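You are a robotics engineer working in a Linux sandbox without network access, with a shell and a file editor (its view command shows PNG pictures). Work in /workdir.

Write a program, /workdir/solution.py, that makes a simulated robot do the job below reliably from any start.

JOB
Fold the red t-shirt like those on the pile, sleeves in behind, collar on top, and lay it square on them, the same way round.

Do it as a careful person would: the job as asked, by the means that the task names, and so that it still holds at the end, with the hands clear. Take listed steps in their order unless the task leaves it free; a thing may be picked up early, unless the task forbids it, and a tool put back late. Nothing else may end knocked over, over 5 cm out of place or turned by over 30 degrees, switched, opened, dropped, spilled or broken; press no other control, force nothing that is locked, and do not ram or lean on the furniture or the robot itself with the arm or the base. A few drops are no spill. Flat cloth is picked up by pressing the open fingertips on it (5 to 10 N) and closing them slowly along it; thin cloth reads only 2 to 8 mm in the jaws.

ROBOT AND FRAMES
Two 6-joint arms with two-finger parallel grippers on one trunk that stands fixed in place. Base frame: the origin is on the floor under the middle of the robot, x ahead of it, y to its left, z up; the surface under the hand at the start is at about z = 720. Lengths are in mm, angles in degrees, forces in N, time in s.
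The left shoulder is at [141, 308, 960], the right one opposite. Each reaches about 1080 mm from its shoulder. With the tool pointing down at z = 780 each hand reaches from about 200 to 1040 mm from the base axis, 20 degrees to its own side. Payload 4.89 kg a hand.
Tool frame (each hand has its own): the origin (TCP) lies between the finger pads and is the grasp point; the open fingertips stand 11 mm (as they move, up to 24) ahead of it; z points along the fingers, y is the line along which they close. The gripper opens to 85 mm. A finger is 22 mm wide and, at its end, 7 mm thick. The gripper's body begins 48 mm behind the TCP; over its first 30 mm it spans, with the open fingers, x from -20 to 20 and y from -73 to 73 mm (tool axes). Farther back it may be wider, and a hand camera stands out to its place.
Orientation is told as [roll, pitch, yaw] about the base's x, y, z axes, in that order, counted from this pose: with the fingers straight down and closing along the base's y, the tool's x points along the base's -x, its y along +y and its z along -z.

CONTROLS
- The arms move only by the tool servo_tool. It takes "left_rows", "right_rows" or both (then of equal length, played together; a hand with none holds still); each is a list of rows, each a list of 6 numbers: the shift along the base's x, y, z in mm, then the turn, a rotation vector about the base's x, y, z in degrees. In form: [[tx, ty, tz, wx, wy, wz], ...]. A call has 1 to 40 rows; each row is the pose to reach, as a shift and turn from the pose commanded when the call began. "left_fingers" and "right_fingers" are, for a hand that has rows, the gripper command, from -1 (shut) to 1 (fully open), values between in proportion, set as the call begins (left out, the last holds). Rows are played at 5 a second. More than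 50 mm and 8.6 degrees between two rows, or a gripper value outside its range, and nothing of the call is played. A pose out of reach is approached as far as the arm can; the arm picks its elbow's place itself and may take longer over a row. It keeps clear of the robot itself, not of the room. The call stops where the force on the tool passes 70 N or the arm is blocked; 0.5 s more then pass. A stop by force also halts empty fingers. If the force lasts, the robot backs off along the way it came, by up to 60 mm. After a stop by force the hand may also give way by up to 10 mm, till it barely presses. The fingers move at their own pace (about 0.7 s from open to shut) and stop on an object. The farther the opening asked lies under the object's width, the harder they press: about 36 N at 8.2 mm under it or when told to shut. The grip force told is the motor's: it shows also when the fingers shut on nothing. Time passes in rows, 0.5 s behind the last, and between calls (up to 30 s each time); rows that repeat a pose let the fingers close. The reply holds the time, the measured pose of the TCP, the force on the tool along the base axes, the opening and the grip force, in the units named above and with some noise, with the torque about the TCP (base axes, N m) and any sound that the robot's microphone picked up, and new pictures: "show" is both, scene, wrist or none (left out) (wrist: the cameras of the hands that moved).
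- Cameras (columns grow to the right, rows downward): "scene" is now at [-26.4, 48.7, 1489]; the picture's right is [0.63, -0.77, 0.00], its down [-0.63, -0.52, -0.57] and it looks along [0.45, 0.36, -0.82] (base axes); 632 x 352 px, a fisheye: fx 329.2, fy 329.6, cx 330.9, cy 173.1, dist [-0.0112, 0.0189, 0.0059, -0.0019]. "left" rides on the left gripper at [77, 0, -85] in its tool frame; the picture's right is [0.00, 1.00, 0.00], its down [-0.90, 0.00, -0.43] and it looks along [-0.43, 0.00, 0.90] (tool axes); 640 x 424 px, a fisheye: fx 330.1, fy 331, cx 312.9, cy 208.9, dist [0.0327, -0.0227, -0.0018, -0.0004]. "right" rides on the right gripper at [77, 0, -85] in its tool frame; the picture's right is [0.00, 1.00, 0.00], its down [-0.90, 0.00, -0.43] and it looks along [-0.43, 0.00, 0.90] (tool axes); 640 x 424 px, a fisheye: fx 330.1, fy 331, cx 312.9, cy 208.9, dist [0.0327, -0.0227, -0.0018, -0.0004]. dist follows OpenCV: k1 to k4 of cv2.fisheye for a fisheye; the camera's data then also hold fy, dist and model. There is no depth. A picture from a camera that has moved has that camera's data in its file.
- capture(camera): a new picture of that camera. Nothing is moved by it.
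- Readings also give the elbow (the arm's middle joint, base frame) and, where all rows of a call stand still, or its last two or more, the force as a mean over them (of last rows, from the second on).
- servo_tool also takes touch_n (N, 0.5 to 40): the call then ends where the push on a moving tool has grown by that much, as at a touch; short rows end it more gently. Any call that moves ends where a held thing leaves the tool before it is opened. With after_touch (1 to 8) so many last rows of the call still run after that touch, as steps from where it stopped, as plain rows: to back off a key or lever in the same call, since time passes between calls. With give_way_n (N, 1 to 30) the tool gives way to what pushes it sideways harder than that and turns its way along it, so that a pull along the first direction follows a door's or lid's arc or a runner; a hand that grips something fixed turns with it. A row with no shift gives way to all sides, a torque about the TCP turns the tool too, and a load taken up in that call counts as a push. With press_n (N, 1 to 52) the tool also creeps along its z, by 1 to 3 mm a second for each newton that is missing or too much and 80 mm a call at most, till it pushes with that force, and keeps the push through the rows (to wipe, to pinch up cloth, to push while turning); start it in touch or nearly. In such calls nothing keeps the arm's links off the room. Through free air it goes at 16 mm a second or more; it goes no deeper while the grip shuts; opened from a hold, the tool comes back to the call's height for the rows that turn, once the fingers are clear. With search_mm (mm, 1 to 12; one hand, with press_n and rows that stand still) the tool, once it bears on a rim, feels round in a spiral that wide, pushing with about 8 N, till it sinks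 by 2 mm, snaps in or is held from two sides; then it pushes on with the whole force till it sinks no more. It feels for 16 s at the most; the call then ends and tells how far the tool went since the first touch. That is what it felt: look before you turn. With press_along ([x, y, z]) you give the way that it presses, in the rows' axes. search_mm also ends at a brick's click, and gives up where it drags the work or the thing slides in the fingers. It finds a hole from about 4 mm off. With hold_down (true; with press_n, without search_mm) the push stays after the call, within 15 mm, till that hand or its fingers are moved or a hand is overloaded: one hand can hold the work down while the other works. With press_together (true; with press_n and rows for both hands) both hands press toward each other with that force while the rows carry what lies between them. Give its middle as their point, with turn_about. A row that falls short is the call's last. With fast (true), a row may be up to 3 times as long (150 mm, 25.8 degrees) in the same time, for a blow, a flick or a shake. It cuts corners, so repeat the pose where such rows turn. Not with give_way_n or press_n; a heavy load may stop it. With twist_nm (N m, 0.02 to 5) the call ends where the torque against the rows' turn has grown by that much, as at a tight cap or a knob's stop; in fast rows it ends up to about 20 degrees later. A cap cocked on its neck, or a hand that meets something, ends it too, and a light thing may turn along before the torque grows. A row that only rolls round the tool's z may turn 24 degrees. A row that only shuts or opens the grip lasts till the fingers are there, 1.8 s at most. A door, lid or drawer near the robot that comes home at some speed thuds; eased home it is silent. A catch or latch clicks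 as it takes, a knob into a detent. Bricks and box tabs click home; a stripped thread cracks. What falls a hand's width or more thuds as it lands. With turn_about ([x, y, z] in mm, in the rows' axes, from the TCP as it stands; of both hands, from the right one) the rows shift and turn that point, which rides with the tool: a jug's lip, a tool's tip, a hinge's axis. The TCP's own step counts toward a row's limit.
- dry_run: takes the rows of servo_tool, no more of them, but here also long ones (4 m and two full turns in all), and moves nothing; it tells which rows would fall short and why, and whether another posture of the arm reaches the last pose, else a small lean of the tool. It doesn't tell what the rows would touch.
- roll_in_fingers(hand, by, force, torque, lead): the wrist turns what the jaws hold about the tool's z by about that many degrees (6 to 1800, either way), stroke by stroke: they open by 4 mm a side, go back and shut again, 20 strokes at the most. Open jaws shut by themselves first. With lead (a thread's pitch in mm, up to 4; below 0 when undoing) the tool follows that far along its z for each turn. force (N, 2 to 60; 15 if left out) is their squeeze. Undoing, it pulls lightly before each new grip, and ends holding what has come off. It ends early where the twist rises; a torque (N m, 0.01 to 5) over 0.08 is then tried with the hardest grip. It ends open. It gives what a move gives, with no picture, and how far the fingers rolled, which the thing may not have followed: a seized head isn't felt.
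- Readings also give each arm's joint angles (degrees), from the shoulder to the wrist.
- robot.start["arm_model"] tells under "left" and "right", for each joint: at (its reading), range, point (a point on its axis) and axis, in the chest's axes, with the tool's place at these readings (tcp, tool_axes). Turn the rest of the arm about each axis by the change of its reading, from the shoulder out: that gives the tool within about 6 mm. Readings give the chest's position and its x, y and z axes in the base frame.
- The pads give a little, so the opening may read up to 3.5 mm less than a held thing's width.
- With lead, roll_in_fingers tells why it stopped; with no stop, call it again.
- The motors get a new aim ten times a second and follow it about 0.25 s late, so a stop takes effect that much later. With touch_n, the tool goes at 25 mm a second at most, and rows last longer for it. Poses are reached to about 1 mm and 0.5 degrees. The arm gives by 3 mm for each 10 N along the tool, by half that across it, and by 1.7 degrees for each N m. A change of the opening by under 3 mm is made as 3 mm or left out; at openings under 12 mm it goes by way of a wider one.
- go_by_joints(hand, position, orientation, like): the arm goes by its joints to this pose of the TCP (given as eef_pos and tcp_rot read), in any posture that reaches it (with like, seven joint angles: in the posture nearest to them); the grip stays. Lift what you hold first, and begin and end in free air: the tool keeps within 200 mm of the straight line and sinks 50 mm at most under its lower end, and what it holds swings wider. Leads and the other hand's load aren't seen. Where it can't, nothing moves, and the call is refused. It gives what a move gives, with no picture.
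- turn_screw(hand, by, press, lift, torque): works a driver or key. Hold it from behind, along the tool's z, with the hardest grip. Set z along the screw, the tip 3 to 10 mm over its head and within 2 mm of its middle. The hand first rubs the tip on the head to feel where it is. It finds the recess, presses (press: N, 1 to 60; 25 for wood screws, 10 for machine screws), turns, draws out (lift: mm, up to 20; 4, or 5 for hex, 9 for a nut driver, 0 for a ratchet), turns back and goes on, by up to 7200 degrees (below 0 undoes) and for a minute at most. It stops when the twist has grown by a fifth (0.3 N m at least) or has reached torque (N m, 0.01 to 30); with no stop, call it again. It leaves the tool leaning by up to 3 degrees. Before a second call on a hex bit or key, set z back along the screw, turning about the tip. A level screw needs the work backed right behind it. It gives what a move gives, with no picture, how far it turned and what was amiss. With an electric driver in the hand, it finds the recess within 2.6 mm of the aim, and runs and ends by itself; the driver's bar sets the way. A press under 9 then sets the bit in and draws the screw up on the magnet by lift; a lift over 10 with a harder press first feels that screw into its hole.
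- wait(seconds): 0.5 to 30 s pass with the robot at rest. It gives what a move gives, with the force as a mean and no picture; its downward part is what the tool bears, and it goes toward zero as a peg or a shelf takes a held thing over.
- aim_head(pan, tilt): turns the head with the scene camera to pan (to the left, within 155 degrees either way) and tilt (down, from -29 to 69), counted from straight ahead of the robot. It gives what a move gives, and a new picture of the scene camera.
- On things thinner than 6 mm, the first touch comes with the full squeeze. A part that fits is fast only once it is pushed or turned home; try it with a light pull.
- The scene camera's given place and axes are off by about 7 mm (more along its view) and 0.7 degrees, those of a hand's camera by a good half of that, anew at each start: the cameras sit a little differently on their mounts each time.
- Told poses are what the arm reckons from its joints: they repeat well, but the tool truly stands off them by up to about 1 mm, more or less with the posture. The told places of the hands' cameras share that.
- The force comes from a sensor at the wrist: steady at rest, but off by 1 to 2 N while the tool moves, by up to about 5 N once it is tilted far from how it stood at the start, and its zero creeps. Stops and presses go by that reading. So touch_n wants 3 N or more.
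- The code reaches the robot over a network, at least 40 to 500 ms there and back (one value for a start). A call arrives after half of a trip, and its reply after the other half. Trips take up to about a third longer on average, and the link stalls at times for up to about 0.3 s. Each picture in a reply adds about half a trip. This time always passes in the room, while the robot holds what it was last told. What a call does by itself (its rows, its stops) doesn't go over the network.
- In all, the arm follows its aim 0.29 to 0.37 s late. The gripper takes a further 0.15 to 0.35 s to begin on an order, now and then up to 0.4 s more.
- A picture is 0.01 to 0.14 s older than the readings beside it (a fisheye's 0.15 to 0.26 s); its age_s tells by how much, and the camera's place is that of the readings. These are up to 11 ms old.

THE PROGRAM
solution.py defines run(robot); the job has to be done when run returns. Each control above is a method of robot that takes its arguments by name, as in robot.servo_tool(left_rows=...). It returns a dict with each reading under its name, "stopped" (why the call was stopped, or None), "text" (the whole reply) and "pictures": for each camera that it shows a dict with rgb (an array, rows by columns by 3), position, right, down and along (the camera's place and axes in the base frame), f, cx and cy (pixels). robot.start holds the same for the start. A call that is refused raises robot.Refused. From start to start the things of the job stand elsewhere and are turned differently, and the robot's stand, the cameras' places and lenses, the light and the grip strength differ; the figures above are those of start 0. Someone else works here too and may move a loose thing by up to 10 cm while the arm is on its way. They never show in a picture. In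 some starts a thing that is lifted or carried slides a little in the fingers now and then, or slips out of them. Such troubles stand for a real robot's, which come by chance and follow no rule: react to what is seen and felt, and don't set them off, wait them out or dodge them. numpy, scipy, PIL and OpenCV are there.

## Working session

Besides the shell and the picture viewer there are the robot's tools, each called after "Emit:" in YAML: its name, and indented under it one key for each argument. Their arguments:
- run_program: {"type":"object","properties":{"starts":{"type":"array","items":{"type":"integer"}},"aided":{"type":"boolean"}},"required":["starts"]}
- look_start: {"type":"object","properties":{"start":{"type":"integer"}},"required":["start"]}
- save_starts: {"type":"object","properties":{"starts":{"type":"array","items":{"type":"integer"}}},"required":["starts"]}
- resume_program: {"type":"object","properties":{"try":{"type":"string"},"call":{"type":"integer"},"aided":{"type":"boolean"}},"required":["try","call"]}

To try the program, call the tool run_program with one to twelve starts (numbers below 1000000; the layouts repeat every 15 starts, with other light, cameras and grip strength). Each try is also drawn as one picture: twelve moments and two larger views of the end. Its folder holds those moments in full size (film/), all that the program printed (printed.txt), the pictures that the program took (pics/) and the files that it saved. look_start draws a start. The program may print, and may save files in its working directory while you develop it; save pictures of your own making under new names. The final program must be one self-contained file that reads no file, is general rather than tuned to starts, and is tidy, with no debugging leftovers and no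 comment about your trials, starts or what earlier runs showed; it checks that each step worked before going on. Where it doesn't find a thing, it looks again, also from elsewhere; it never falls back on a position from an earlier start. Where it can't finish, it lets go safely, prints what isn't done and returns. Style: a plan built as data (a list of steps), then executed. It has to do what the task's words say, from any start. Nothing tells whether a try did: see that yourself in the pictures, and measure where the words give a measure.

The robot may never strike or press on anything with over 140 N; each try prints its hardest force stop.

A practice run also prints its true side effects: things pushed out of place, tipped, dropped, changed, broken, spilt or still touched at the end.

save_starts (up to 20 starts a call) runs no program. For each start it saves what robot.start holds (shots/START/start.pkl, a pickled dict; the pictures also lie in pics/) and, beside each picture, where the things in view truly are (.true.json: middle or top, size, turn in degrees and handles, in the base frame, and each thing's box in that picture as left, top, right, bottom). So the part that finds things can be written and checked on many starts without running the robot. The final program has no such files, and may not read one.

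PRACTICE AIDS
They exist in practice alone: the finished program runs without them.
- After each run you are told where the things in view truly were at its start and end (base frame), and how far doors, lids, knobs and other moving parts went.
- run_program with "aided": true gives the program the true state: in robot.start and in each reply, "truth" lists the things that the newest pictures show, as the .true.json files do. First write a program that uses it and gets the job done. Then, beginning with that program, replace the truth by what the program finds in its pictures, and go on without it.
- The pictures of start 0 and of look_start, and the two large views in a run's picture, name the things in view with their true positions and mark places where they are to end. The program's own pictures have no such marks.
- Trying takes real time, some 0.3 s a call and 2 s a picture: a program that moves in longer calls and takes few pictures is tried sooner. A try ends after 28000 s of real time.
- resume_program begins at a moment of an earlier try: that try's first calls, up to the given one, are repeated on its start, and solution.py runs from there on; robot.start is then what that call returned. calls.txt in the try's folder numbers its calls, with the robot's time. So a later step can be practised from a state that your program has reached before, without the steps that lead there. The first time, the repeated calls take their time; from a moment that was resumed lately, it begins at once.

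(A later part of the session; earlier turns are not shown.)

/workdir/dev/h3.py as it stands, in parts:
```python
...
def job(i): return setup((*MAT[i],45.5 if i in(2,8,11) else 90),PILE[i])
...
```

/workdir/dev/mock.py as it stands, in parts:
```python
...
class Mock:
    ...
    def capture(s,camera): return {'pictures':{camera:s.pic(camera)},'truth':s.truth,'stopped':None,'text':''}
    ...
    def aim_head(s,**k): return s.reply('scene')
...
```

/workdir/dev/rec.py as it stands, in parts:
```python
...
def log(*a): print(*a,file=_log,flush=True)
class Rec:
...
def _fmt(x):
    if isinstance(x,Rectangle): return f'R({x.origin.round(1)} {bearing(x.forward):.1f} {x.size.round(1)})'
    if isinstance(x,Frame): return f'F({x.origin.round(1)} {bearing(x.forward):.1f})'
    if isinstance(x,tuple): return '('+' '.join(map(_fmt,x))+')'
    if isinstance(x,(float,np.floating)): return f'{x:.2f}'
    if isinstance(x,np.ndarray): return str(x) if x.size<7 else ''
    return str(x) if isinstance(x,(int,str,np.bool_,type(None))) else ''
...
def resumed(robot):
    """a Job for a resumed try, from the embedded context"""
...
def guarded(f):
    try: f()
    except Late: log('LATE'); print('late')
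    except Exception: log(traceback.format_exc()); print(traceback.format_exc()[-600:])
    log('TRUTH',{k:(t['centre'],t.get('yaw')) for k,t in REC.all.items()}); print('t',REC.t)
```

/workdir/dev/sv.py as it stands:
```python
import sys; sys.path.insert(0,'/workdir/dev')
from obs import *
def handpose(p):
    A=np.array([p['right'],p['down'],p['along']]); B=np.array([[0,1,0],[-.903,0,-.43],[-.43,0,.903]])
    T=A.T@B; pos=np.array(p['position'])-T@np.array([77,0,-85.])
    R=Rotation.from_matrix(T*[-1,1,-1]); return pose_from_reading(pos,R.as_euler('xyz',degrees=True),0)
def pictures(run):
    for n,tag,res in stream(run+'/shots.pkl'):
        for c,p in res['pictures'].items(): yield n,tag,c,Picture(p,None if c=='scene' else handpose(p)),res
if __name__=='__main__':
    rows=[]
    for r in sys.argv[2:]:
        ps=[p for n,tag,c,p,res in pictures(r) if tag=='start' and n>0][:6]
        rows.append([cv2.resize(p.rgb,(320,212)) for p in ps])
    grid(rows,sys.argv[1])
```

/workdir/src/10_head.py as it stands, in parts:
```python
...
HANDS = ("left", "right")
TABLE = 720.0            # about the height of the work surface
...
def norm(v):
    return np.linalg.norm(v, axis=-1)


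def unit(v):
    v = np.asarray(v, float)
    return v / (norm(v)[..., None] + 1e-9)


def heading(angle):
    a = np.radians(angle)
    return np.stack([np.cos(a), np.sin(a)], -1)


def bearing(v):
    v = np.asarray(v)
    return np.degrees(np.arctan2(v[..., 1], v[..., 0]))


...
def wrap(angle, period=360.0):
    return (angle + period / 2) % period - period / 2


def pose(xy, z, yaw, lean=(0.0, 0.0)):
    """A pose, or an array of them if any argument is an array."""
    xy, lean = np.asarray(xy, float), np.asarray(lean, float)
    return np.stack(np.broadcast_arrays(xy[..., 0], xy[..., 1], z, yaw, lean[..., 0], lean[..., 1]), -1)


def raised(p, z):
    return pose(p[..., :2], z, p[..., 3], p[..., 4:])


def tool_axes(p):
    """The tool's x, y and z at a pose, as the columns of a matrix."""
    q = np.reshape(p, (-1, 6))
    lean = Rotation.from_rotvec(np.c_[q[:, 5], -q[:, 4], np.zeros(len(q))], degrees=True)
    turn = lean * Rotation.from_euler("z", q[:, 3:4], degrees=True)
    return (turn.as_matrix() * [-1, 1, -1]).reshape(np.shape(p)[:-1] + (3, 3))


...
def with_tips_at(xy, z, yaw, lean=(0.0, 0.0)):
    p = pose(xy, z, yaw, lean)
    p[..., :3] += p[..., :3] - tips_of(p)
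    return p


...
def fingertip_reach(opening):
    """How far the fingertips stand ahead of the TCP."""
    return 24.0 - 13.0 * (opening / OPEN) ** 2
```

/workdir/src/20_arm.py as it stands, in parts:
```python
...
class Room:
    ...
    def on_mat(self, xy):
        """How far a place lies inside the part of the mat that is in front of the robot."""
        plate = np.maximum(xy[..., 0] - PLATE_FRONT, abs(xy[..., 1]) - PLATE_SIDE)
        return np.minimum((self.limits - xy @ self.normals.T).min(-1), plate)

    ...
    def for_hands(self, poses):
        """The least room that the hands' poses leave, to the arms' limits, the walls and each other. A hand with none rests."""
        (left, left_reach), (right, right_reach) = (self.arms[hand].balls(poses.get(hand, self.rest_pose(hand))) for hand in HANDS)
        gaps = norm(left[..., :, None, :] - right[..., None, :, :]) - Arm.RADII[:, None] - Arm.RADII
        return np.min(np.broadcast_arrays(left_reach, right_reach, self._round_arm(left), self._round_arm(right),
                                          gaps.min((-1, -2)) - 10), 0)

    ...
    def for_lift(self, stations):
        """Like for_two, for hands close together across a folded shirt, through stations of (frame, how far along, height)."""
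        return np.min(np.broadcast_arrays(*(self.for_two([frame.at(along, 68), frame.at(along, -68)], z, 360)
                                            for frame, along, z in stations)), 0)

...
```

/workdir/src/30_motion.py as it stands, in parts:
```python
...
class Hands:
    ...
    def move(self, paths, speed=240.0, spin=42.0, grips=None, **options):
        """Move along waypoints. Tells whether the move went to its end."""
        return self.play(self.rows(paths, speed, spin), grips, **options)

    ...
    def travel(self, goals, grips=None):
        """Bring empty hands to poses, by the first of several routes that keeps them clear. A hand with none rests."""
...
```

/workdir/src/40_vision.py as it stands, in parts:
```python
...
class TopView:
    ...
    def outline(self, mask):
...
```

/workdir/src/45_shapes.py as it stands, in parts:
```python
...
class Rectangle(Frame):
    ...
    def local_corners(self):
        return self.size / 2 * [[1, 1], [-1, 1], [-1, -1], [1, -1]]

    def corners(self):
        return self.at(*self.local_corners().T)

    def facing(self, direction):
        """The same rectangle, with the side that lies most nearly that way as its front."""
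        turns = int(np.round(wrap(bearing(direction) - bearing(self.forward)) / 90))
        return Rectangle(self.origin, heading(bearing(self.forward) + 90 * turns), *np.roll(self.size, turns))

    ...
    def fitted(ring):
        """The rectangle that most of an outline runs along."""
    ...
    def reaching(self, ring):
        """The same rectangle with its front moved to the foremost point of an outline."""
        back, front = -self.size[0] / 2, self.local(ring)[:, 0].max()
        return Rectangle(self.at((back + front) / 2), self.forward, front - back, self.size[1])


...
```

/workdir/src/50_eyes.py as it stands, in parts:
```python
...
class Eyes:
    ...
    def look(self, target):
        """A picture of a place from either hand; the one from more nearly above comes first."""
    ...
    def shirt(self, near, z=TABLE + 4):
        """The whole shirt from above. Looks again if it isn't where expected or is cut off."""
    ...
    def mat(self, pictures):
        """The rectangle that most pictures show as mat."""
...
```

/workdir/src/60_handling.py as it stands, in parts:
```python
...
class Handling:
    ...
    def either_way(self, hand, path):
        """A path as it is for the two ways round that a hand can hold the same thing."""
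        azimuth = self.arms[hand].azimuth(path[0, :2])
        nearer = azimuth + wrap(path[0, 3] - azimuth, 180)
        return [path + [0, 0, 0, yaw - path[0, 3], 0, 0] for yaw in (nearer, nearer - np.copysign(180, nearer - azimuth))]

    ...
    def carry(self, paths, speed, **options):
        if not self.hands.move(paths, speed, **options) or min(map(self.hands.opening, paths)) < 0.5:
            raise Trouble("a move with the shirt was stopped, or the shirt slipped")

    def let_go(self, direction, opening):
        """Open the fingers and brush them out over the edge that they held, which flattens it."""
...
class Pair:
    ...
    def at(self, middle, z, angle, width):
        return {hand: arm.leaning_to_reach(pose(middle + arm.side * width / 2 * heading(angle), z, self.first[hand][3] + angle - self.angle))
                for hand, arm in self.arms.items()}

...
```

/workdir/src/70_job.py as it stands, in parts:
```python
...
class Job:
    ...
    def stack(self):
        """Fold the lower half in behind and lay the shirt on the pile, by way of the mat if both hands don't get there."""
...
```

View /workdir/view/a.png

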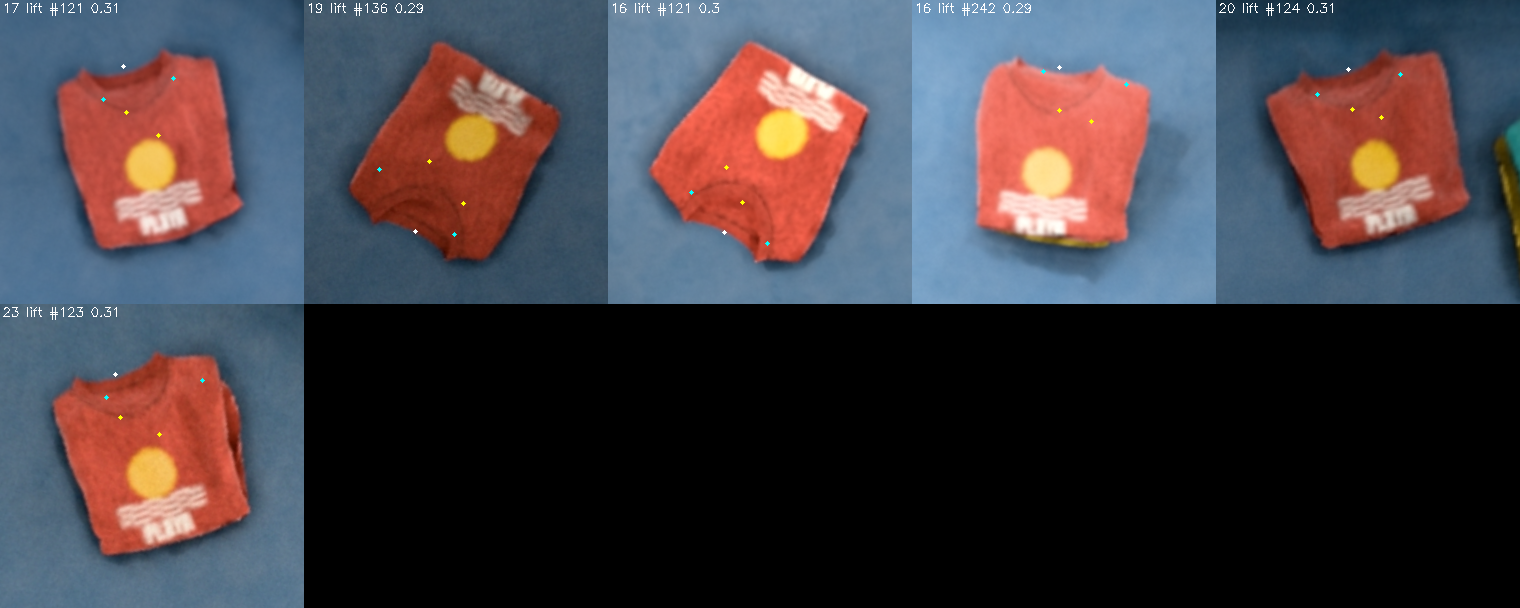

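```bash
cd /workdir && cp -r src old/src_d && sed -n 118,130p runs/022_start17/calls.txt | cut -c1-150; grep -n '^#11[7-9]\|^#12[0-3]' runs/022_start17/log.txt | cut -c1-120; grep '^CTX 121' runs/022_start17/log.txt
cat > dev/y3.py <<'EOF'
VAR=dict(inset=22,back=24,opening=70,lean=15,tilt=25,end=22,fw=15,over=30,side=-1)
def run(robot):
    robot=Rec(robot); J,c=resumed(robot); VAR.update(c['var']); guarded(lambda:trial(robot,J,c))
def trial(robot,J,c):
    V=VAR; P=J.room.pile; P=J.room.pile=Rectangle(V.get('at',P.origin),heading(V.get('pf',bearing(P.forward))),229.,189); H=J.handling; hands=J.hands; J.eyes.has_moved=lambda *a:False
    J.look(np.array(c['near']),z=736); ring=J.shirt.outline.ring; sd=V['side']
    K=Rectangle.fitted(ring).facing(heading(V['fw'])).reaching(ring); log('packet',_fmt(K))
    hitch=np.array([V['back']-K.size[0]/2,sd*(K.size[1]/2-V['inset'])])
    if 'corner' in V: hitch[1]=V['corner']
    grip=K.at(*hitch); u0=unit(K.origin-grip); off=wrap(bearing(u0)-bearing(K.forward)); u1=heading(bearing(P.forward)+off)
    end=P.at(*hitch); hang=2*norm(hitch)+25; top=J.room.pile_top
    rise=np.linspace(0,1,5); cross=np.r_[np.linspace(0,1,6)[1:],1,1]; fall=np.linspace(0,1,10)
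    lifted=grip+.85*hang*u0; over=end+(hang+V['over'])*u1; yaw=bearing(u0)+90; turn=wrap(bearing(u1)-bearing(u0))
    track=np.vstack([pose(grip+np.outer(rise,lifted-grip),TABLE+8+(hang+20)*rise,yaw),
       pose(lifted+np.outer(cross,over-lifted),top+20+hang,yaw+turn*cross),
       pose(over+np.outer(fall,end-over),top+hang+10-(hang-12)*fall,yaw+turn,np.outer(fall,u1)*V['tilt'])])
    track[0,4:]=V['lean']*u0
    path=with_tips_at(track[:,:2],track[:,2],track[:,3],track[:,4:])
    h='right'; path=max(H.either_way(h,path),key=lambda p:J.room.for_hands({h:p}).min()); log('room',J.room.for_hands({h:path}).round()); log(path)
    robot.aim_head(pan=-45,tilt=50)
    ax=tool_axes(path[0])[:,2]; p0=path[0].copy(); p0[:3]+=(24-fingertip_reach(V['opening']))*ax*[1,1,0]
    hands.travel({h:raised(p0,810)},grips={h:V['opening']}); hands.move({h:[raised(p0,768)]})
    hands.move({h:[raised(p0,730)]},speed=25,touch_n=V.get('touch',7),show='wrist'); H.taken={h:raised(hands.at[h],hands.at[h][2]+V.get('up',2))}
    hands.move({h:[H.taken[h]]},grips={h:0.},show='wrist')
    n=len(path)
    for a,b in ((1,3),(3,5),(5,12),(12,16),(16,19),(19,n)): H.carry({h:path[a:b]},V.get('speed',135),spin=35,show='scene')
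    H.let_go(-u1,30)
    J.look(P.origin,z=776); robot.capture(camera='scene')
EOF
python3 dev/build.py dev/y3.py "022_start17:121:at=(384,-684):pf=-55"
```

```text
118 236.9 s servo_tool
119 239.5 s servo_tool
120 246.5 s servo_tool
121 249.7 s servo_tool
122 253.1 s servo_tool
123 253.2 s capture
124 253.3 s capture
125 257.0 s servo_tool
126 257.1 s dry_run
127 257.1 s capture
128 258.2 s servo_tool
129 259.8 s servo_tool
130 263.1 s servo_tool
151:#117 [1869] t=246.5 n=31   |l 609 -188 763.5 r 28 0 -75 F -1 -0 -1 w6.8 |r 645 -322 763.4 r -28 0 105 F 1 1 -2 w7.3
152:#118 [1900] t=249.7 n=9 left=-0.29 right=-0.29  |l 571 -198 853.3 r 28 0 -75 F -1 -0 -1 w30.0 |r 607 -333 852.4 r -2
154:#119 [1904] t=253.1 n=10 left=1.0 right=1.0  |l 565 7 1220.3 r -18 -10 -16 F 0 -1 1 w85.3 |r 643 -312 1220.4 r 11 6 
162:#122 [1915] t=257.0 n=7 right=0.65  |l 472 299 1219.9 r 0 -0 -16 F -1 -0 -0 w85.3 |r 680 -322 805.2 r 16 0 11 F 1 -0
CTX 121 {'at': [566.0, 7.0, 1220.0], 'right': [644.0, -312.0, 1220.0], 'error': {'left': [-4.96, 2.15], 'right': [3.32, 0.46]}, 'mat': [481.9, -349.6, 45.18, 1194.7, 805.4], 'pile': [381.3, -683.1, -54.97, 226.6, 188.6], 'top': 760.1000365540392, 'near': [717.0, -231.0], 'z': 734.0, 'frame': [721.9, -229.6, 15.0], 'laid': [401.9, -149.6, 0.0], 'moves': [None, 'draw_out', 'hold_by_ends', 'hold_by_sleeves', 'hold_by_hem']}Traceback (most recent call last):
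  File "/workdir/dev/build.py", line 17, in <module>
    c['var']=eval(f'dict({":".join(var)})'); ctx.append(c)
             ~~~~^^^^^^^^^^^^^^^^^^^^^^^^^^
  File "<string>", line 1
    dict(at=(384,-684):pf=-55)
                      ^
SyntaxError: invalid syntax
```

```bash
cd /workdir && python3 dev/build.py dev/y3.py "022_start17:121:at=(384,-684),pf=-55"
```

```text
(no output)
```

Emit:
resume_program:
  try: "022_start17"
  call: 124
  aided: true

```text
start 17: the program ran to its end; ended at 282 s after 15 calls; force stops 0; side effects: beach tee is still touched; picture: runs/023_start17/film.png
truly, at the start (base frame, mm): red t-shirt middle [587.0, -317.0, 746.0], its own corners (two of the hem, then the upper outer ends) [[601.0, -330.0, 721.0], [589.0, -264.0, 721.0], [581.0, -223.0, 725.0], [624.0, -409.0, 721.0]], the middle of its top edge [626.0, -209.0, 721.0], 24% lying open; folded teal t-shirt middle [384.0, -684.0, 751.0], turned -145.0 degrees; folded yellow t-shirt middle [382.0, -683.0, 730.0], turned -147.0 degrees
truly, at the end (base frame, mm): red t-shirt middle [416.0, -683.0, 775.0], its own corners (two of the hem, then the upper outer ends) [[511.0, -692.0, 722.0], [418.0, -761.0, 768.0], [440.0, -698.0, 776.0], [567.0, -653.0, 721.0]], the middle of its top edge [455.0, -750.0, 772.0], 32% lying open; folded teal t-shirt middle [384.0, -684.0, 751.0], turned -145.0 degrees; folded yellow t-shirt middle [382.0, -683.0, 730.0], turned -147.0 degrees
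da:trial(robot,J,c))
                                                                               ~~~~~^^^^^^^^^^^
  File "solution.py", line 1615, in trial
    for a,b in ((1,3),(3,5),(5,12),(12,16),(16,19),(19,n)): H.carry({h:path[a:b]},V.get('speed',135),spin=35,show='scene')
                                                            ~~~~~~~^^^^^^^^^^^^^^^^^^^^^^^^^^^^^^^^^^^^^^^^^^^^^^^^^^^^^^^
  File "solution.py", line 1019, in carry
    raise Trouble("a move with the shirt was stopped, or the shirt slipped")
<run_path>.Trouble: a move with the shirt was stopped, or the shirt slipped

t 281.6
```

```bash
cd /workdir; grep '^#\|room\|packet' runs/023_start17/log.txt | cut -c1-300; python3 dev/tv.py view/a.png 023_start17:150,0,352
```

```text
#1 [1] t=254.4 n=0 seconds=0.5 
#2 [3] t=255.8 n=3 left=1.0 right=1.0  |l 564 4 1220.0 r -18 -10 -16 F -0 -0 0 w85.3 |r 639 -313 1220.1 r 11 6 -18 F 1 -0 -0 w85.3
packet R([ 718.5 -230.1] 10.6 [228.3 198.5])
room [138. 138. 138. 138.  69. 124. 138. 131.  76.  30.  30.  30.  22.  53.  85. 116. 107.  96.  89.  49.  -0. -45.]
#5 [10] t=257.6 n=0 pan=-45 tilt=50 
#6 [13] t=260.6 n=7 right=0.65  |l 473 299 1219.3 r -0 0 -16 F -0 -0 -0 w85.3 |r 641 -326 810.8 r 15 0 -39 F 2 0 -0 w70.5
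#7 [14] t=261.6 n=1   |r 642 -326 768.2 r 15 -0 -39 F 1 -0 -1 w70.5
#8 [24] t=263.6 n=8 touch_n=7 show=wrist touch |r 642 -326 745.7 r 15 -0 -39 F 2 0 1 w70.5
#9 [40] t=265.6 n=1 show=wrist right=-1.0  |r 642 -326 749.5 r 15 -0 -39 F 1 2 4 w8.1
#10 [59] t=267.8 n=7 show=scene  |r 714 -236 892.8 r 0 0 -39 F 0 0 -1 w7.6
#11 [73] t=270.1 n=7 show=scene  |r 784 -149 1034.0 r 0 0 -39 F -0 -0 -1 w7.6
#12 [107] t=276.1 n=26 show=scene  |r 552 -727 1066.4 r -0 -0 -104 F 0 0 -1 w7.6
#13 [120] t=278.1 n=6 show=scene  |r 454 -702 972.6 r 8 0 -104 F 1 -0 -1 w7.3
#14 [134] t=280.0 n=5 show=scene  |r 357 -677 888.7 r 16 -0 -104 F 0 -0 -1 w7.3
#15 [146] t=281.6 n=5 show=scene  |r 292 -660 832.3 r 22 -0 -105 F 0 0 -2 w7.3
```

View /workdir/view/a.png

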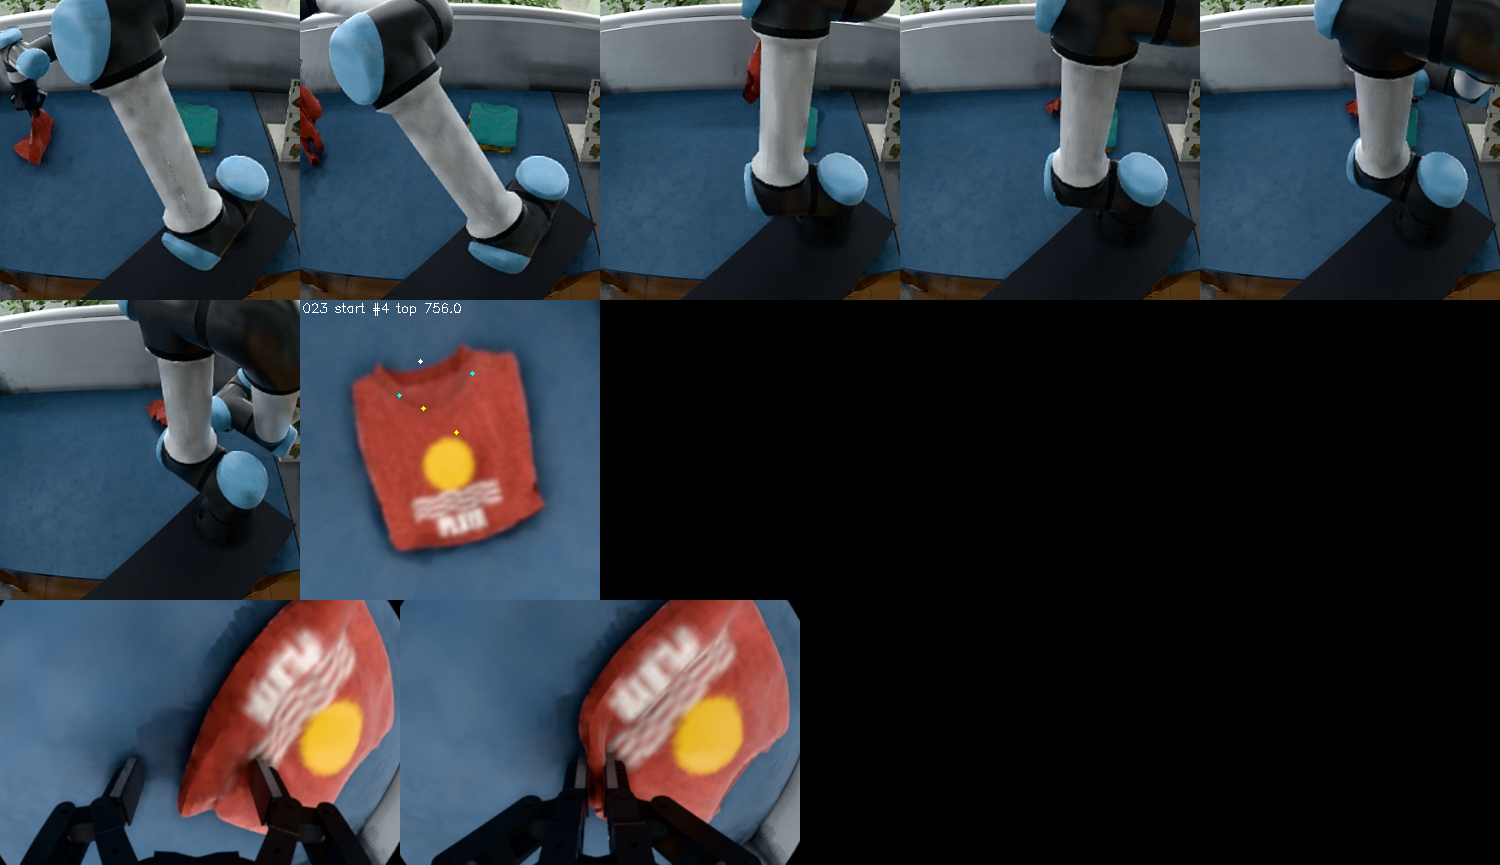

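```bash
cd /workdir && cat dev/h3.py dev/mock.py
```

```text
exec(open('/workdir/dev/h1.py').read().split("if __name__")[0])
MAT={0:(632,247),1:(590,-20),2:(481,-351),3:(575,-10),4:(580,0),5:(690,195),6:(596,95),7:(641,41),8:(377,-398),9:(645,-9),10:(680,0),11:(407,-496),12:(684,88),13:(590,-20),14:(570,-20)}
PILE={0:(822,-91,5),1:(580,-341,-6),2:(384,-684,-55),3:(609,-300,-2),4:(598,-295,12),5:(826,-187,13),6:(719,-170,-15),7:(587,-323,-25),8:(218,-753,-55),9:(692,-231,10),10:(767,-275,21),11:(173,-756,-21),12:(799,-127,35),13:(605,-297,24),14:(718,-277,33)}
def job(i): return setup((*MAT[i],45.5 if i in(2,8,11) else 90),PILE[i])
def rooms(J,track,offsets):
    return J.handling.ways_along(np.vstack([track,track[-1]+np.r_[-40*unit(track[-1,4:]),0,0,0,0]]),offsets)
def why(J,g):
    R=J.room; B={h:arms[h].balls(g[h]) for h in g}; np.set_printoptions(linewidth=220,suppress=True,precision=0)
    for h in g: print('   ',h,'reach',B[h][1].round().astype(int),'\n      wall',R._round_arm(B[h][0]).round().astype(int),'\n      lean',norm(g[h][:,4:]).round().astype(int))
    if len(g)==2:
        gaps=norm(B['left'][0][:,:,None]-B['right'][0][:,None])-Arm.RADII[:,None]-Arm.RADII-10; print('      gaps',gaps.min((1,2)).round().astype(int),np.unravel_index(gaps.argmin(),gaps.shape))
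if __name__=='__main__':
    for i in map(int,sys.argv[1:]):
        J=job(i); P=J.room.pile; o=rooms(J,lift_track(Frame(np.array(MAT[i])+(0,40),(1,0)),P,762),(70,-70))
        print(i,len(o),[(round(r),g['right'][-1,4:].round().tolist()) for r,g in o[:4]])
        if o[0][0]<3: why(J,o[0][1])
"""kinematic stand-in for the robot: catches crashes and bad rows; the cloth never moves"""
import pickle,json,sys,os,numpy as np,cv2
from scipy.spatial.transform import Rotation as Rot
sys.path.insert(0,'/workdir/dev'); from cam import Cam
class Refused(Exception): pass
class Mock:
    Refused=Refused
    def __init__(s,i,G):
        i%=15
        s.G=G; s.start=pickle.load(open(f'/workdir/shots/{i}/start.pkl','rb')); th={}
        for c in ('scene','left','right'):
            for t in json.load(open(f'/workdir/shots/{i}/pics/000_{c}.true.json'))['things']: th[t['name']]=t
        if len(th)<2: th['t']={'name':'folded teal t-shirt','centre':{8:[218,-753,751],11:[173,-756,751]}[i%15],'yaw':{8:-145,11:-111}[i%15]}
        s.start['truth']=s.truth=list(th.values()); s.t=0; s.st=dict(s.start); s.arm={h:G['Arm'](s.start['arm_model'][h],np.array([0,0,960.])) for h in ('left','right')}
        s.P={h:np.array(s.start[h+'_eef_pos']) for h in s.arm}; s.R={h:Rot.from_euler('xyz',s.start[h+'_tcp_rot'],degrees=True) for h in s.arm}
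        s.P0,s.R0=dict(s.P),dict(s.R); s.start0=dict(s.start); s.yaw={h:0. for h in s.arm}; s.w={h:85. for h in s.arm}; s.worst=99
        s.room=G['Room'](s.arm)
        m=np.array(s.truth[0]['centre'][:2]); rot=i in(2,8,11)
        s.ang=-44.5 if rot else 0; s.mc={0:(632,247),1:(590,-20),2:(481,-351),3:(575,-10),4:(580,0),5:(690,195),6:(590,110),7:(640,0),8:(377,-398),9:(580,50),10:(680,0),11:(407,-496),12:(690,120),13:(590,-20),14:(570,-20)}[i%15]
        s.paint(None)
    def paint(s,poly):
        im=np.full((1400,1400,3),170,np.uint8); px=lambda q:((np.array(q)+[900,1400])/2)[...,::-1].astype(np.int32)
        def rect(c,a,l,w):
            f=s.G['heading'](a); g=s.G['left_of'](f); return np.array([c+f*l/2*x+g*w/2*y for x,y in((1,1),(1,-1),(-1,-1),(-1,1))])
        cv2.fillPoly(im,[px(rect(np.array(s.mc),s.ang,800,1200))],(80,120,165)); t=s.truth[1]
        cv2.fillPoly(im,[px(s.G['Frame'](t['centre'][:2],s.G['heading'](t['yaw']+90)).at(*(1.06*np.array([(-108,88),(92,88),(108,52),(93,0),(108,-52),(92,-88),(-108,-88)])).T))],(70,180,180))
        cv2.fillPoly(im,[px(np.array(s.truth[0]['corners'])[:,:2] if poly is None else poly)],(200,70,60)); s.im=im
        if poly is not None and getattr(s,'face',0): cv2.circle(im,tuple(px(np.mean(poly,0)).tolist()),18,(240,235,230),-1)
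    def pic(s,c):
        p=dict(s.start['pictures'][c])
        if c!='scene':
            D=s.R[c]*s.R0[c].inv(); p['position']=s.P[c]+D.apply(p['position']-s.P0[c])
            for k in('right','down','along'): p[k]=D.apply(p[k])
        C=Cam(p); h,w=C.rgb.shape[:2]; uv=np.stack(np.meshgrid(np.arange(w),np.arange(h)),-1); q=C.on_plane(uv,722)
        p['rgb']=cv2.remap(s.im,((q[...,1]+1400)/2).astype('f'),((q[...,0]+900)/2).astype('f'),1); return p
    def capture(s,camera): return {'pictures':{camera:s.pic(camera)},'truth':s.truth,'stopped':None,'text':''}
    def reply(s,show=None,stop=None):
        r=dict(s.start); r['t']=round(s.t,1); r['pictures']={}; r['stopped']=stop; r['text']=''
        for h in s.arm:
            r[h+'_eef_pos']=s.P[h].round(1).tolist(); r[h+'_tcp_rot']=s.R[h].as_euler('xyz',degrees=True).tolist(); r[h+'_gripper_width']=s.w[h]
            r[h+'_joint angles']=[0]*6+[s.arm[h].side*s.yaw[h]]; r['truth']=s.truth
            if show in('wrist','both'): r['pictures'][h]=s.pic(h)
        if show in('scene','both'): r['pictures']['scene']=s.pic('scene')
        return r
    def aim_head(s,**k): return s.reply('scene')
    def wait(s,seconds): s.t+=seconds; return s.reply()
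    def dry_run(s,**k):
        P={h:np.array([s.G['pose_from_reading'](s.P[h]+q[:3],(Rot.from_rotvec(q[3:],degrees=True)*s.R[h]).as_euler('xyz',degrees=True),s.yaw[h]) for q in np.array(k[h+'_rows'])]) for h in s.arm if h+'_rows' in k}
        assert all(len(p)<=40 for p in P.values()); r=s.room.for_hands(P).min(); return {'text':f'{r:.0f} '+('would fall short' if r<-15 else 'ok')+str({h:np.linalg.norm(p[:,4:],axis=1).max().round() for h,p in P.items()})}
    def servo_tool(s,show=None,fast=False,**k):
        json.dumps(k); poses={}; n=0; stop=None
        for h in s.arm:
            if h+'_fingers' in k:
                assert h+'_rows' in k and abs(k[h+'_fingers'])<=1; s.w[h]=max(4.,(k[h+'_fingers']+1)*42.5)
            rows=np.array(k.get(h+'_rows',[[0]*6]),float); assert 1<=len(rows)<=40; n=max(n,len(rows))
            a=np.vstack([np.zeros(6),rows]); R=Rot.from_rotvec(a[:,3:],degrees=True)
            if np.linalg.norm(np.diff(a[:,:3],axis=0),axis=1).max()>50*(1+2*fast) or np.degrees((R[1:]*R[:-1].inv()).magnitude().max())>8.6*(1+2*fast): raise Refused('step')
            ps=[]
            for q,r in zip(rows,R[1:]):
                p=s.G['pose_from_reading'](s.P[h]+q[:3],(r*s.R[h]).as_euler('xyz',degrees=True),s.yaw[h]); s.yaw[h]=p[3]; ps.append(p)
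            s.P[h]=s.P[h]+rows[-1,:3]; s.R[h]=R[-1]*s.R[h]; poses[h]=np.array(ps)
        for h in poses:
            if 'touch_n' in k and np.linalg.norm(s.P[h][:2]-s.truth[1]['centre'][:2])<110: s.P[h][2]=max(s.P[h][2],787)
        if 'touch_n' in k: stop='stopped in row 1 (x hand): the force on the tool changed by as much as was asked'
        r=s.room.for_hands(poses).min()
        if r<-12:
            i=np.argmin(s.room.for_hands(poses)); B=[s.arm[h].balls(poses[h][min(i,len(poses[h])-1)]) for h in s.arm]; g=np.linalg.norm(B[0][0][:,None]-B[1][0][None],axis=-1)-s.G['Arm'].RADII[:,None]-s.G['Arm'].RADII
            print('   tight',round(r),round(s.t),s.G['REC'].tag,'row',i,n,'gap',round(g.min()),np.array(np.unravel_index(g.argmin(),g.shape)),[(round(b[1]),round(s.room._round_arm(b[0]))) for b in B],[p[min(i,len(p)-1)].round().astype(int).tolist() for p in poses.values()])
        s.t+=n/5+.8; return s.reply(show,stop)

def hook(G,M):
    """ideal cloth: repaint the shirt after each handling step"""
    H,Pn,Frame=G['Handling'],G['Pattern'],G['Frame']; half=np.array([Pn.HEM,Pn.ARMPIT,Pn.CUFF,Pn.TIP,Pn.HORN,Pn.NAPE]); flat=np.vstack([half,half[-2::-1]*(1,-1)])
    def show(poly): M.poly=np.array(poly); M.paint(M.poly)
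    def refl(P,a,n): d=(P-a)@n; return P-2*np.maximum(d,0)[:,None]*n
    def dense(P): return G['resampled'](np.vstack([P,P[:1]]),5.)
    def union(P,a,n):
        im=np.zeros((3000,3000),'u1'); d=(P-a)@n
        for Q in (P-np.maximum(d,0)[:,None]*n, P-(d+np.maximum(d,0))[:,None]*n): cv2.fillPoly(im,[(Q+1500).astype('i')],1)
        im=cv2.morphologyEx(im,cv2.MORPH_OPEN,np.ones((5,5),'u1'))
        return max(cv2.findContours(im,cv2.RETR_EXTERNAL,cv2.CHAIN_APPROX_NONE)[0],key=len)[::4,0]-1500.
    M.show=show; M.flat=flat
    f0=H.lay_out
    def lay_out(s,*a,**k):
        fr=f0(s,*a,**k); M.face=0; show(fr.at(*np.array([(-15,0),(300,110),(470,0),(330,-110)]).T)); return fr
    H.lay_out=lay_out; f1=H.spread; f9=H.let_go
    def let_go(s,*a):
        if len(s.taken)==2: s.took=[s.taken[h][:2] for h in ('left','right')]; M.held=[s.hands.at[h][:2] for h in ('left','right')]
        return f9(s,*a)
    H.let_go=let_go
    def spread(s,shirt,grips,span,drop,*a,**k):
        fr=f1(s,shirt,grips,span,drop,*a,**k); print('   spread',span,fr.origin.round(),G['bearing'](fr.forward).round(),end=';')
        if span>=460: M.face=M.up
        elif span>330: M.face^=int((shirt.points.mean(0)-(grips[0][0]+grips[1][0])/2)@G['left_of'](grips[0][0]-grips[1][0])*(fr.forward@G['left_of'](M.held[0]-M.held[1]))*np.sign((s.took[0]-s.took[1])@(grips[0][0]-grips[1][0]))<0)
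        if span<330: show(fr.at(*(flat-(19,0)).T))
        elif span<460: show(fr.at(*np.array([(-15,235),(50,235),(60,160),(320,160),(320,-160),(60,-160),(50,-235),(-15,-235)]).T))
        else:
            sg=M.sg; a,b=Pn.HEM*(1.,sg),Pn.TIP*(1,-sg); u=G['unit'](b-a); n=G['left_of'](u); n*=-np.sign(n@(Pn.NAPE-a)); Q=union(dense(flat),a,n)-(a+b)/2
            show(fr.at(-Q@n,sg*Q@u))
        return fr
    H.spread=spread; f4=H.follow
    def follow(s,shirt,track,offsets,*a,**k):
        f4(s,shirt,track,offsets,*a,**k); n=-G['heading'](track[0,3]-90)
        if track[-1,2]>760: M.face=1; c=s.room.pile.corners(); M.show(c.mean(0)+(c-c.mean(0))*1.08+20*G['unit'](c.mean(0)))
        elif len(track)>20: show(G['Frame'](track[-1,:2],G['heading'](track[-1,3]-90)).at(*np.array([(-27,95),(185,95),(202,54),(188,0),(202,-54),(185,-95),(-27,-95)]).T))
        else: show(union(dense(M.poly),track[0,:2]-4*n,n)+(track[-1,:2]-track[0,:2])+8*n)
    H.follow=follow
if __name__=='__main__':
    os.makedirs(f'/tmp/mock/{os.getpid()}',exist_ok=True); os.chdir(f'/tmp/mock/{os.getpid()}')
    for a in sys.argv[1:]:
        i=int(a.split(':')[0]); G={}; exec(compile(open('/workdir/solution.py').read(),'/workdir/solution.py','exec'),G); print('start',a); M=Mock(i,G); M.sg=1-2*(i//15%2); M.up=i//30%2; hook(G,M)
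        if ':' in a:
            c=G['CTX'][int(a.split(':')[1])]; M.P['left']=np.array(c['at'],float); M.P['right']=np.array(c.get('right',[500,-400,1200.]),float); M.face=1
            f=c.get('frame'); M.show((G['Frame'](f[:2],G['heading'](f[2])) if f else G['Frame'](np.array(c['near'])-(180,0),(1,0))).at(*np.clip(M.flat,[-9,-92],[999,92]).T))
        t0=__import__('time').process_time(); G['run'](M); L=open('log.txt').read(); print('stops',L.count('>> stop_over'),*__import__('re').findall(r'haul merit (\S+)',L),'cpu',round(__import__('time').process_time()-t0)); os.system(f'cp log.txt ../log{i}.txt 2>/dev/null')
```

```bash
cd /workdir && grep -h -m1 '^CTX' runs/022_start{15,20,17,23,26,27,25,21,16,18,19,28}/log.txt | sed 's/.*mat/mat/; s/, .top.*//' ; cat > dev/k1.py <<'EOF'
exec(open('/workdir/dev/h3.py').read().split("if __name__")[0])
ims=[]
for i in (0,5,2,8,11):
    J=job(i); R=J.room; P=R.pile; row=[]
    for ang in (-60,-40,-20,0,30,60,90):
        im=np.full((360,340,3),255,np.uint8); px=lambda q:np.stack([170-(np.asarray(q)[...,1]-R.middle[1])/5,300-np.asarray(q)[...,0]/5],-1).astype(np.int32)
        t=np.arange(-700,701,20.); xy=R.middle+np.stack(np.meshgrid(t,t),-1).reshape(-1,2); G=Rectangle(xy,heading(ang+0*xy[:,0]),229.,189.)
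        ok=np.min([R.on_mat(G.at(*c)) for c in G.local_corners()],0)>0; xy=xy[ok]; G=Rectangle(xy,heading(ang+0*xy[:,0]),229.,189.)
        r=R.for_lift([(G,154,1011),(G,0,900),(G,-124,808)]).max(0)
        for q,v in zip(xy,r): cv2.circle(im,tuple(px(q).tolist()),2,(0,150,0) if v>20 else (150,220,0) if v>5 else (255,200,0) if v>-12 else (255,220,220),-1)
        cv2.polylines(im,[px(R.mat.corners()),px(P.corners()),px([(170,580),(170,-580),(-100,-580),(-100,580)])],True,(0,0,0),1)
        for h in HANDS: cv2.circle(im,tuple(px(arms[h].base[:2]).tolist()),12,(0,0,255),1)
        cv2.putText(im,f'{i} heading {ang}',(2,14),0,.5,(0,0,0)); row.append(im)
    ims.append(row)
cv2.imwrite('/workdir/view/a.png',np.vstack([np.hstack(r)[20*0:330] for r in ims])[...,::-1])
EOF
python3 dev/k1.py
```

```text
mat': [637.0, 244.6, 0.15, 792.8, 1202.6], 'pile': [822.1, -91.6, 5.22, 229.4, 191.0]
mat': [681.8, 194.3, 89.92, 1191.6, 792.2], 'pile': [825.0, -190.7, 13.59, 227.3, 187.8]
mat': [481.9, -349.6, 45.18, 1194.7, 805.4], 'pile': [381.7, -682.3, -55.06, 226.6, 188.4]
mat': [379.9, -392.9, 44.92, 1216.5, 794.0], 'pile': [216.4, -754.8, -54.97, 231.6, 192.3]
mat': [405.9, -495.9, 45.22, 1202.0, 793.4], 'pile': [171.2, -757.2, -18.92, 230.2, 188.3]
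mat': [685.2, 94.0, 90.24, 1198.1, 791.5], 'pile': [796.3, -128.8, 35.08, 224.9, 186.5]
mat': [631.8, 41.5, 89.64, 1188.9, 788.3], 'pile': [764.0, -277.2, 22.05, 224.4, 184.4]
mat': [594.2, 89.6, 89.29, 1207.6, 808.7], 'pile': [721.4, -167.2, -14.72, 232.0, 192.9]
mat': [588.4, -3.7, 89.87, 1198.9, 792.7], 'pile': [576.0, -340.5, -5.42, 225.0, 187.5]
mat': [591.8, -8.1, 89.52, 1200.9, 795.4], 'pile': [608.4, -300.9, -1.47, 226.8, 188.7]
mat': [592.2, -9.8, 0.2, 787.6, 1196.0], 'pile': [598.4, -298.0, 13.05, 227.2, 187.2]
mat': [587.7, 41.2, 0.18, 798.1, 1207.3], 'pile': [601.7, -295.6, 25.29, 226.4, 187.7]Traceback (most recent call last):
  File "/workdir/dev/k1.py", line 1, in <module>
    exec(open('/workdir/dev/h3.py').read().split("if __name__")[0])
    ~~~~^^^^^^^^^^^^^^^^^^^^^^^^^^^^^^^^^^^^^^^^^^^^^^^^^^^^^^^^^^^
  File "<string>", line 1
    exec(open('/workdir/dev/h1.py').read().split("
                                                 ^
SyntaxError: unterminated string literal (detected at line 1)
```

View /workdir/view/a.png

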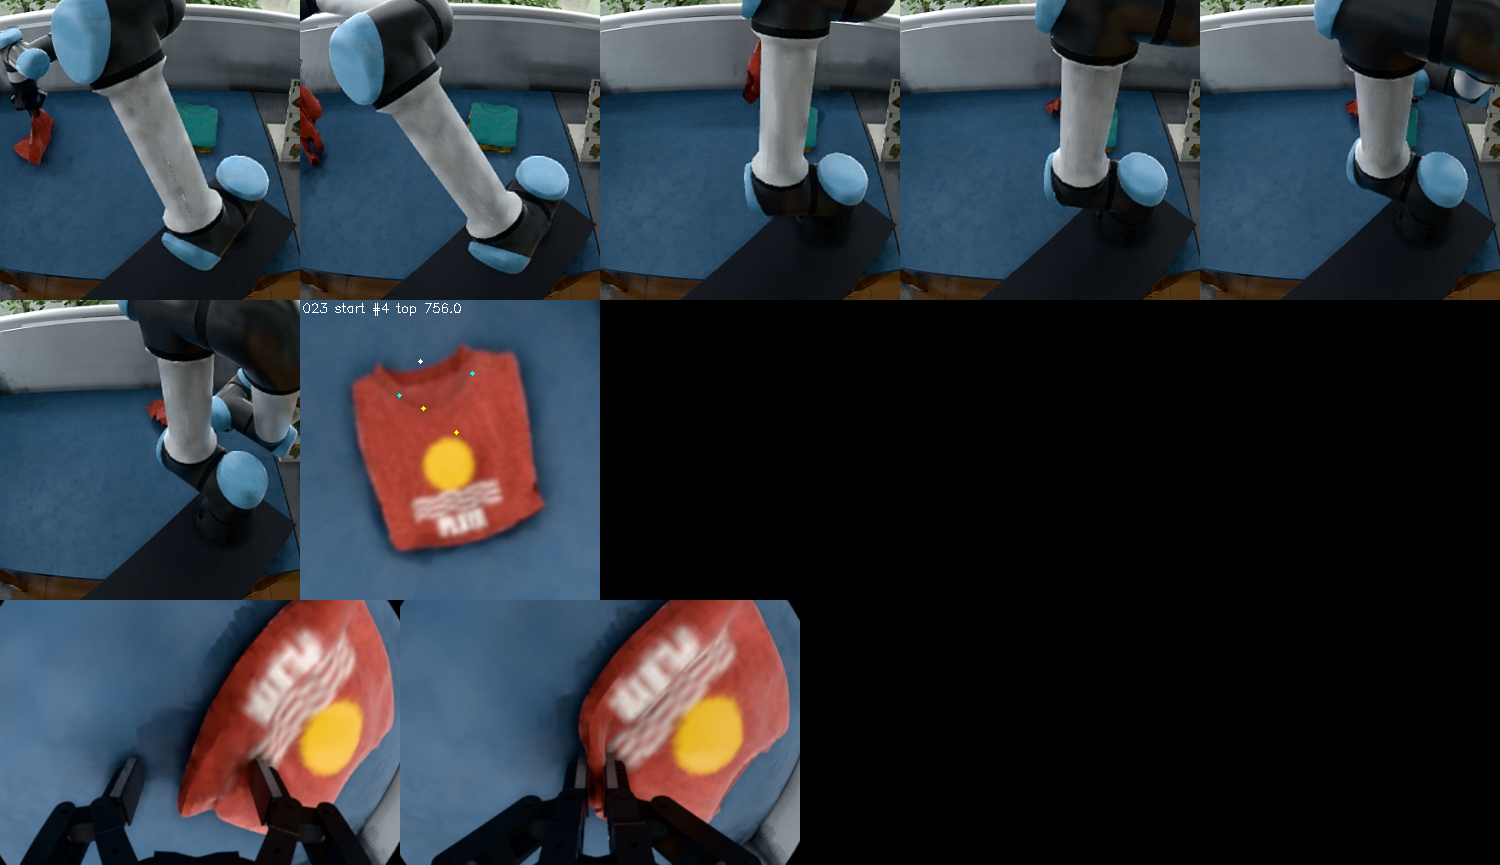

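View /workdir/runs/022_start26/film.png

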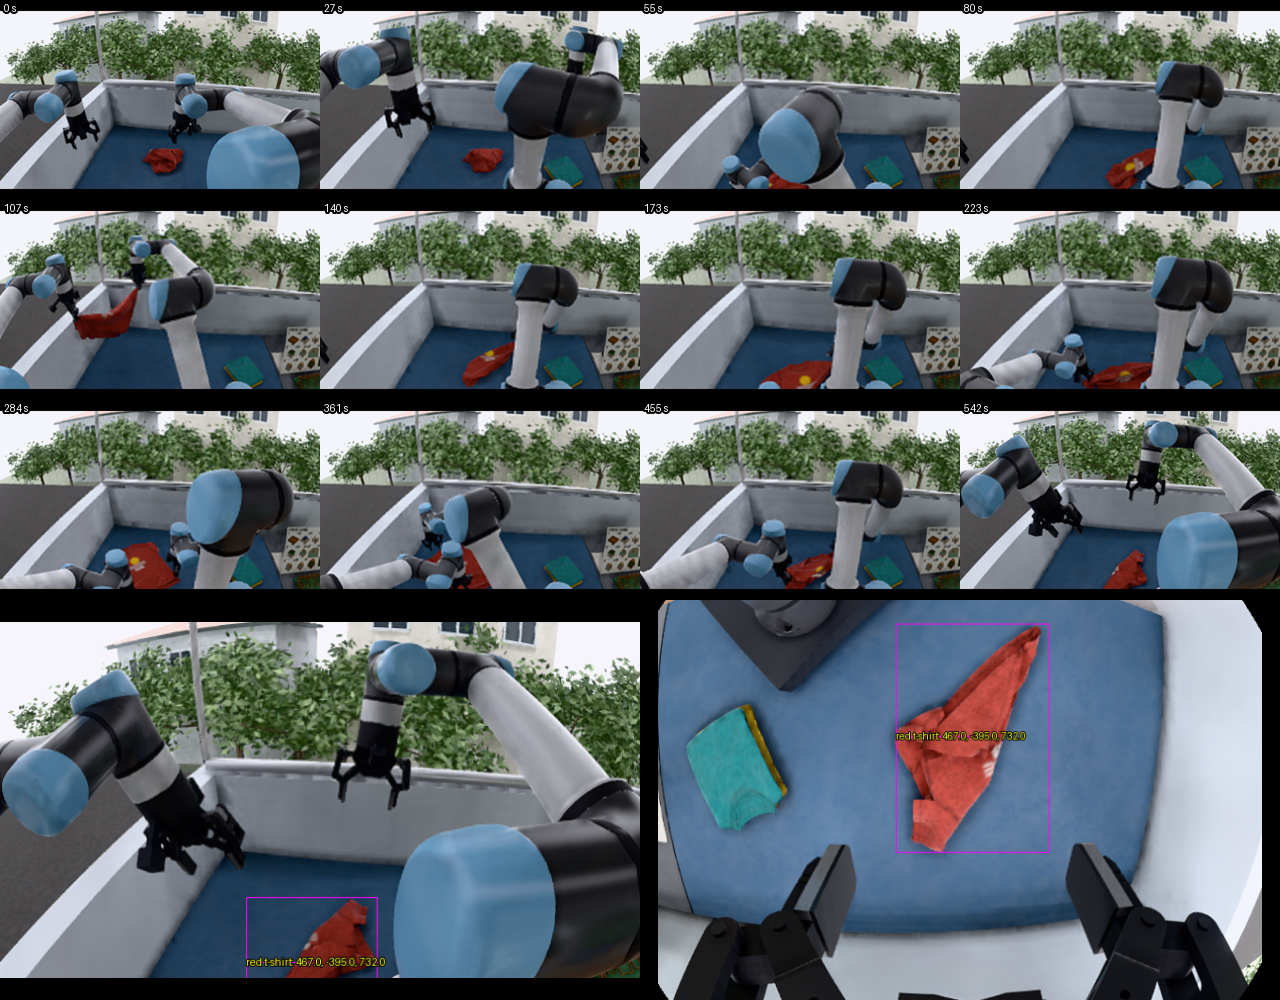

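```bash
cd /workdir && cat dev/h1.py | head -20; sed -i '1s/.*/import sys; sys.path.insert(0,"\/workdir\/dev"); from h3 import */' dev/k1.py && sed -i 's/^MAT=.*/MAT={0:(637,245),1:(588,-4),2:(482,-350),3:(592,-8),4:(592,-10),5:(682,194),6:(594,90),7:(641,41),8:(380,-393),9:(645,-9),10:(632,42),11:(406,-496),12:(685,94),13:(588,41),14:(570,-20)}/' dev/h3.py && rm -f view/a.png && python3 dev/k1.py
```

```text
import sys,pickle,glob,numpy as np
exec(''.join(open(f).read() for f in sorted(glob.glob('/workdir/src/*.py'))))
S=pickle.load(open('/workdir/shots/0/start.pkl','rb')); arms={h:Arm(S['arm_model'][h],np.array([0,0,960.])) for h in HANDS}
def setup(mat,pile):
    R=Room(arms); R.set_mat(Rectangle(mat[:2],heading(mat[2]),1200,800)); R.pile=Rectangle(pile[:2],heading(pile[2]),229,189); R.pile_top=762
    J=Job.__new__(Job); J.room=R; H=Hands.__new__(Hands); H.room=R; H.arms=arms; J.hands=H; J.handling=Handling(H,None); return J
def true_room(J,frame):
    out=[]
    for side,drag in ((1,25),(-1,0)):
        low,high=frame.at(15,side*97),frame.at(384,side*100); line=Frame((low+high)/2,-side*left_of(unit(high-low))); track=fold_track(line,160,152,drag,12)
        track=np.vstack([track,track[-1]+np.r_[-40*unit(track[-1,4:]),0,0,0,0]]); along=heading(track[:,3]); lifted=np.arange(len(track))[:,None]>0; rs=[]
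        for share,parted in itertools.product((1,.5,0),(0,8,16)):
            paths=[with_tips_at(track[:,:2]+o*along,track[:,2],track[:,3],share*28*track[:,4:]-parted*np.sign(o)*along*lifted) for o in (184,-184)]
            rs.append(max(o[1] for o in J.handling.shares(*paths)))
        out.append(round(max(rs)))
    return out
if __name__=='__main__':
    J=setup((407,-496,45.5),(173,-756,-21)); R=J.room
    xy,a=R.places(); fr=Frame(xy,heading(a))
    cloth=np.min([R.for_cloth(fr.at(b,w*s)) for s in (-1,0,1) for b,w in ((-35,145),(147,200),(308,250),(440,200),(510,130))],0); k=cloth>-10
```

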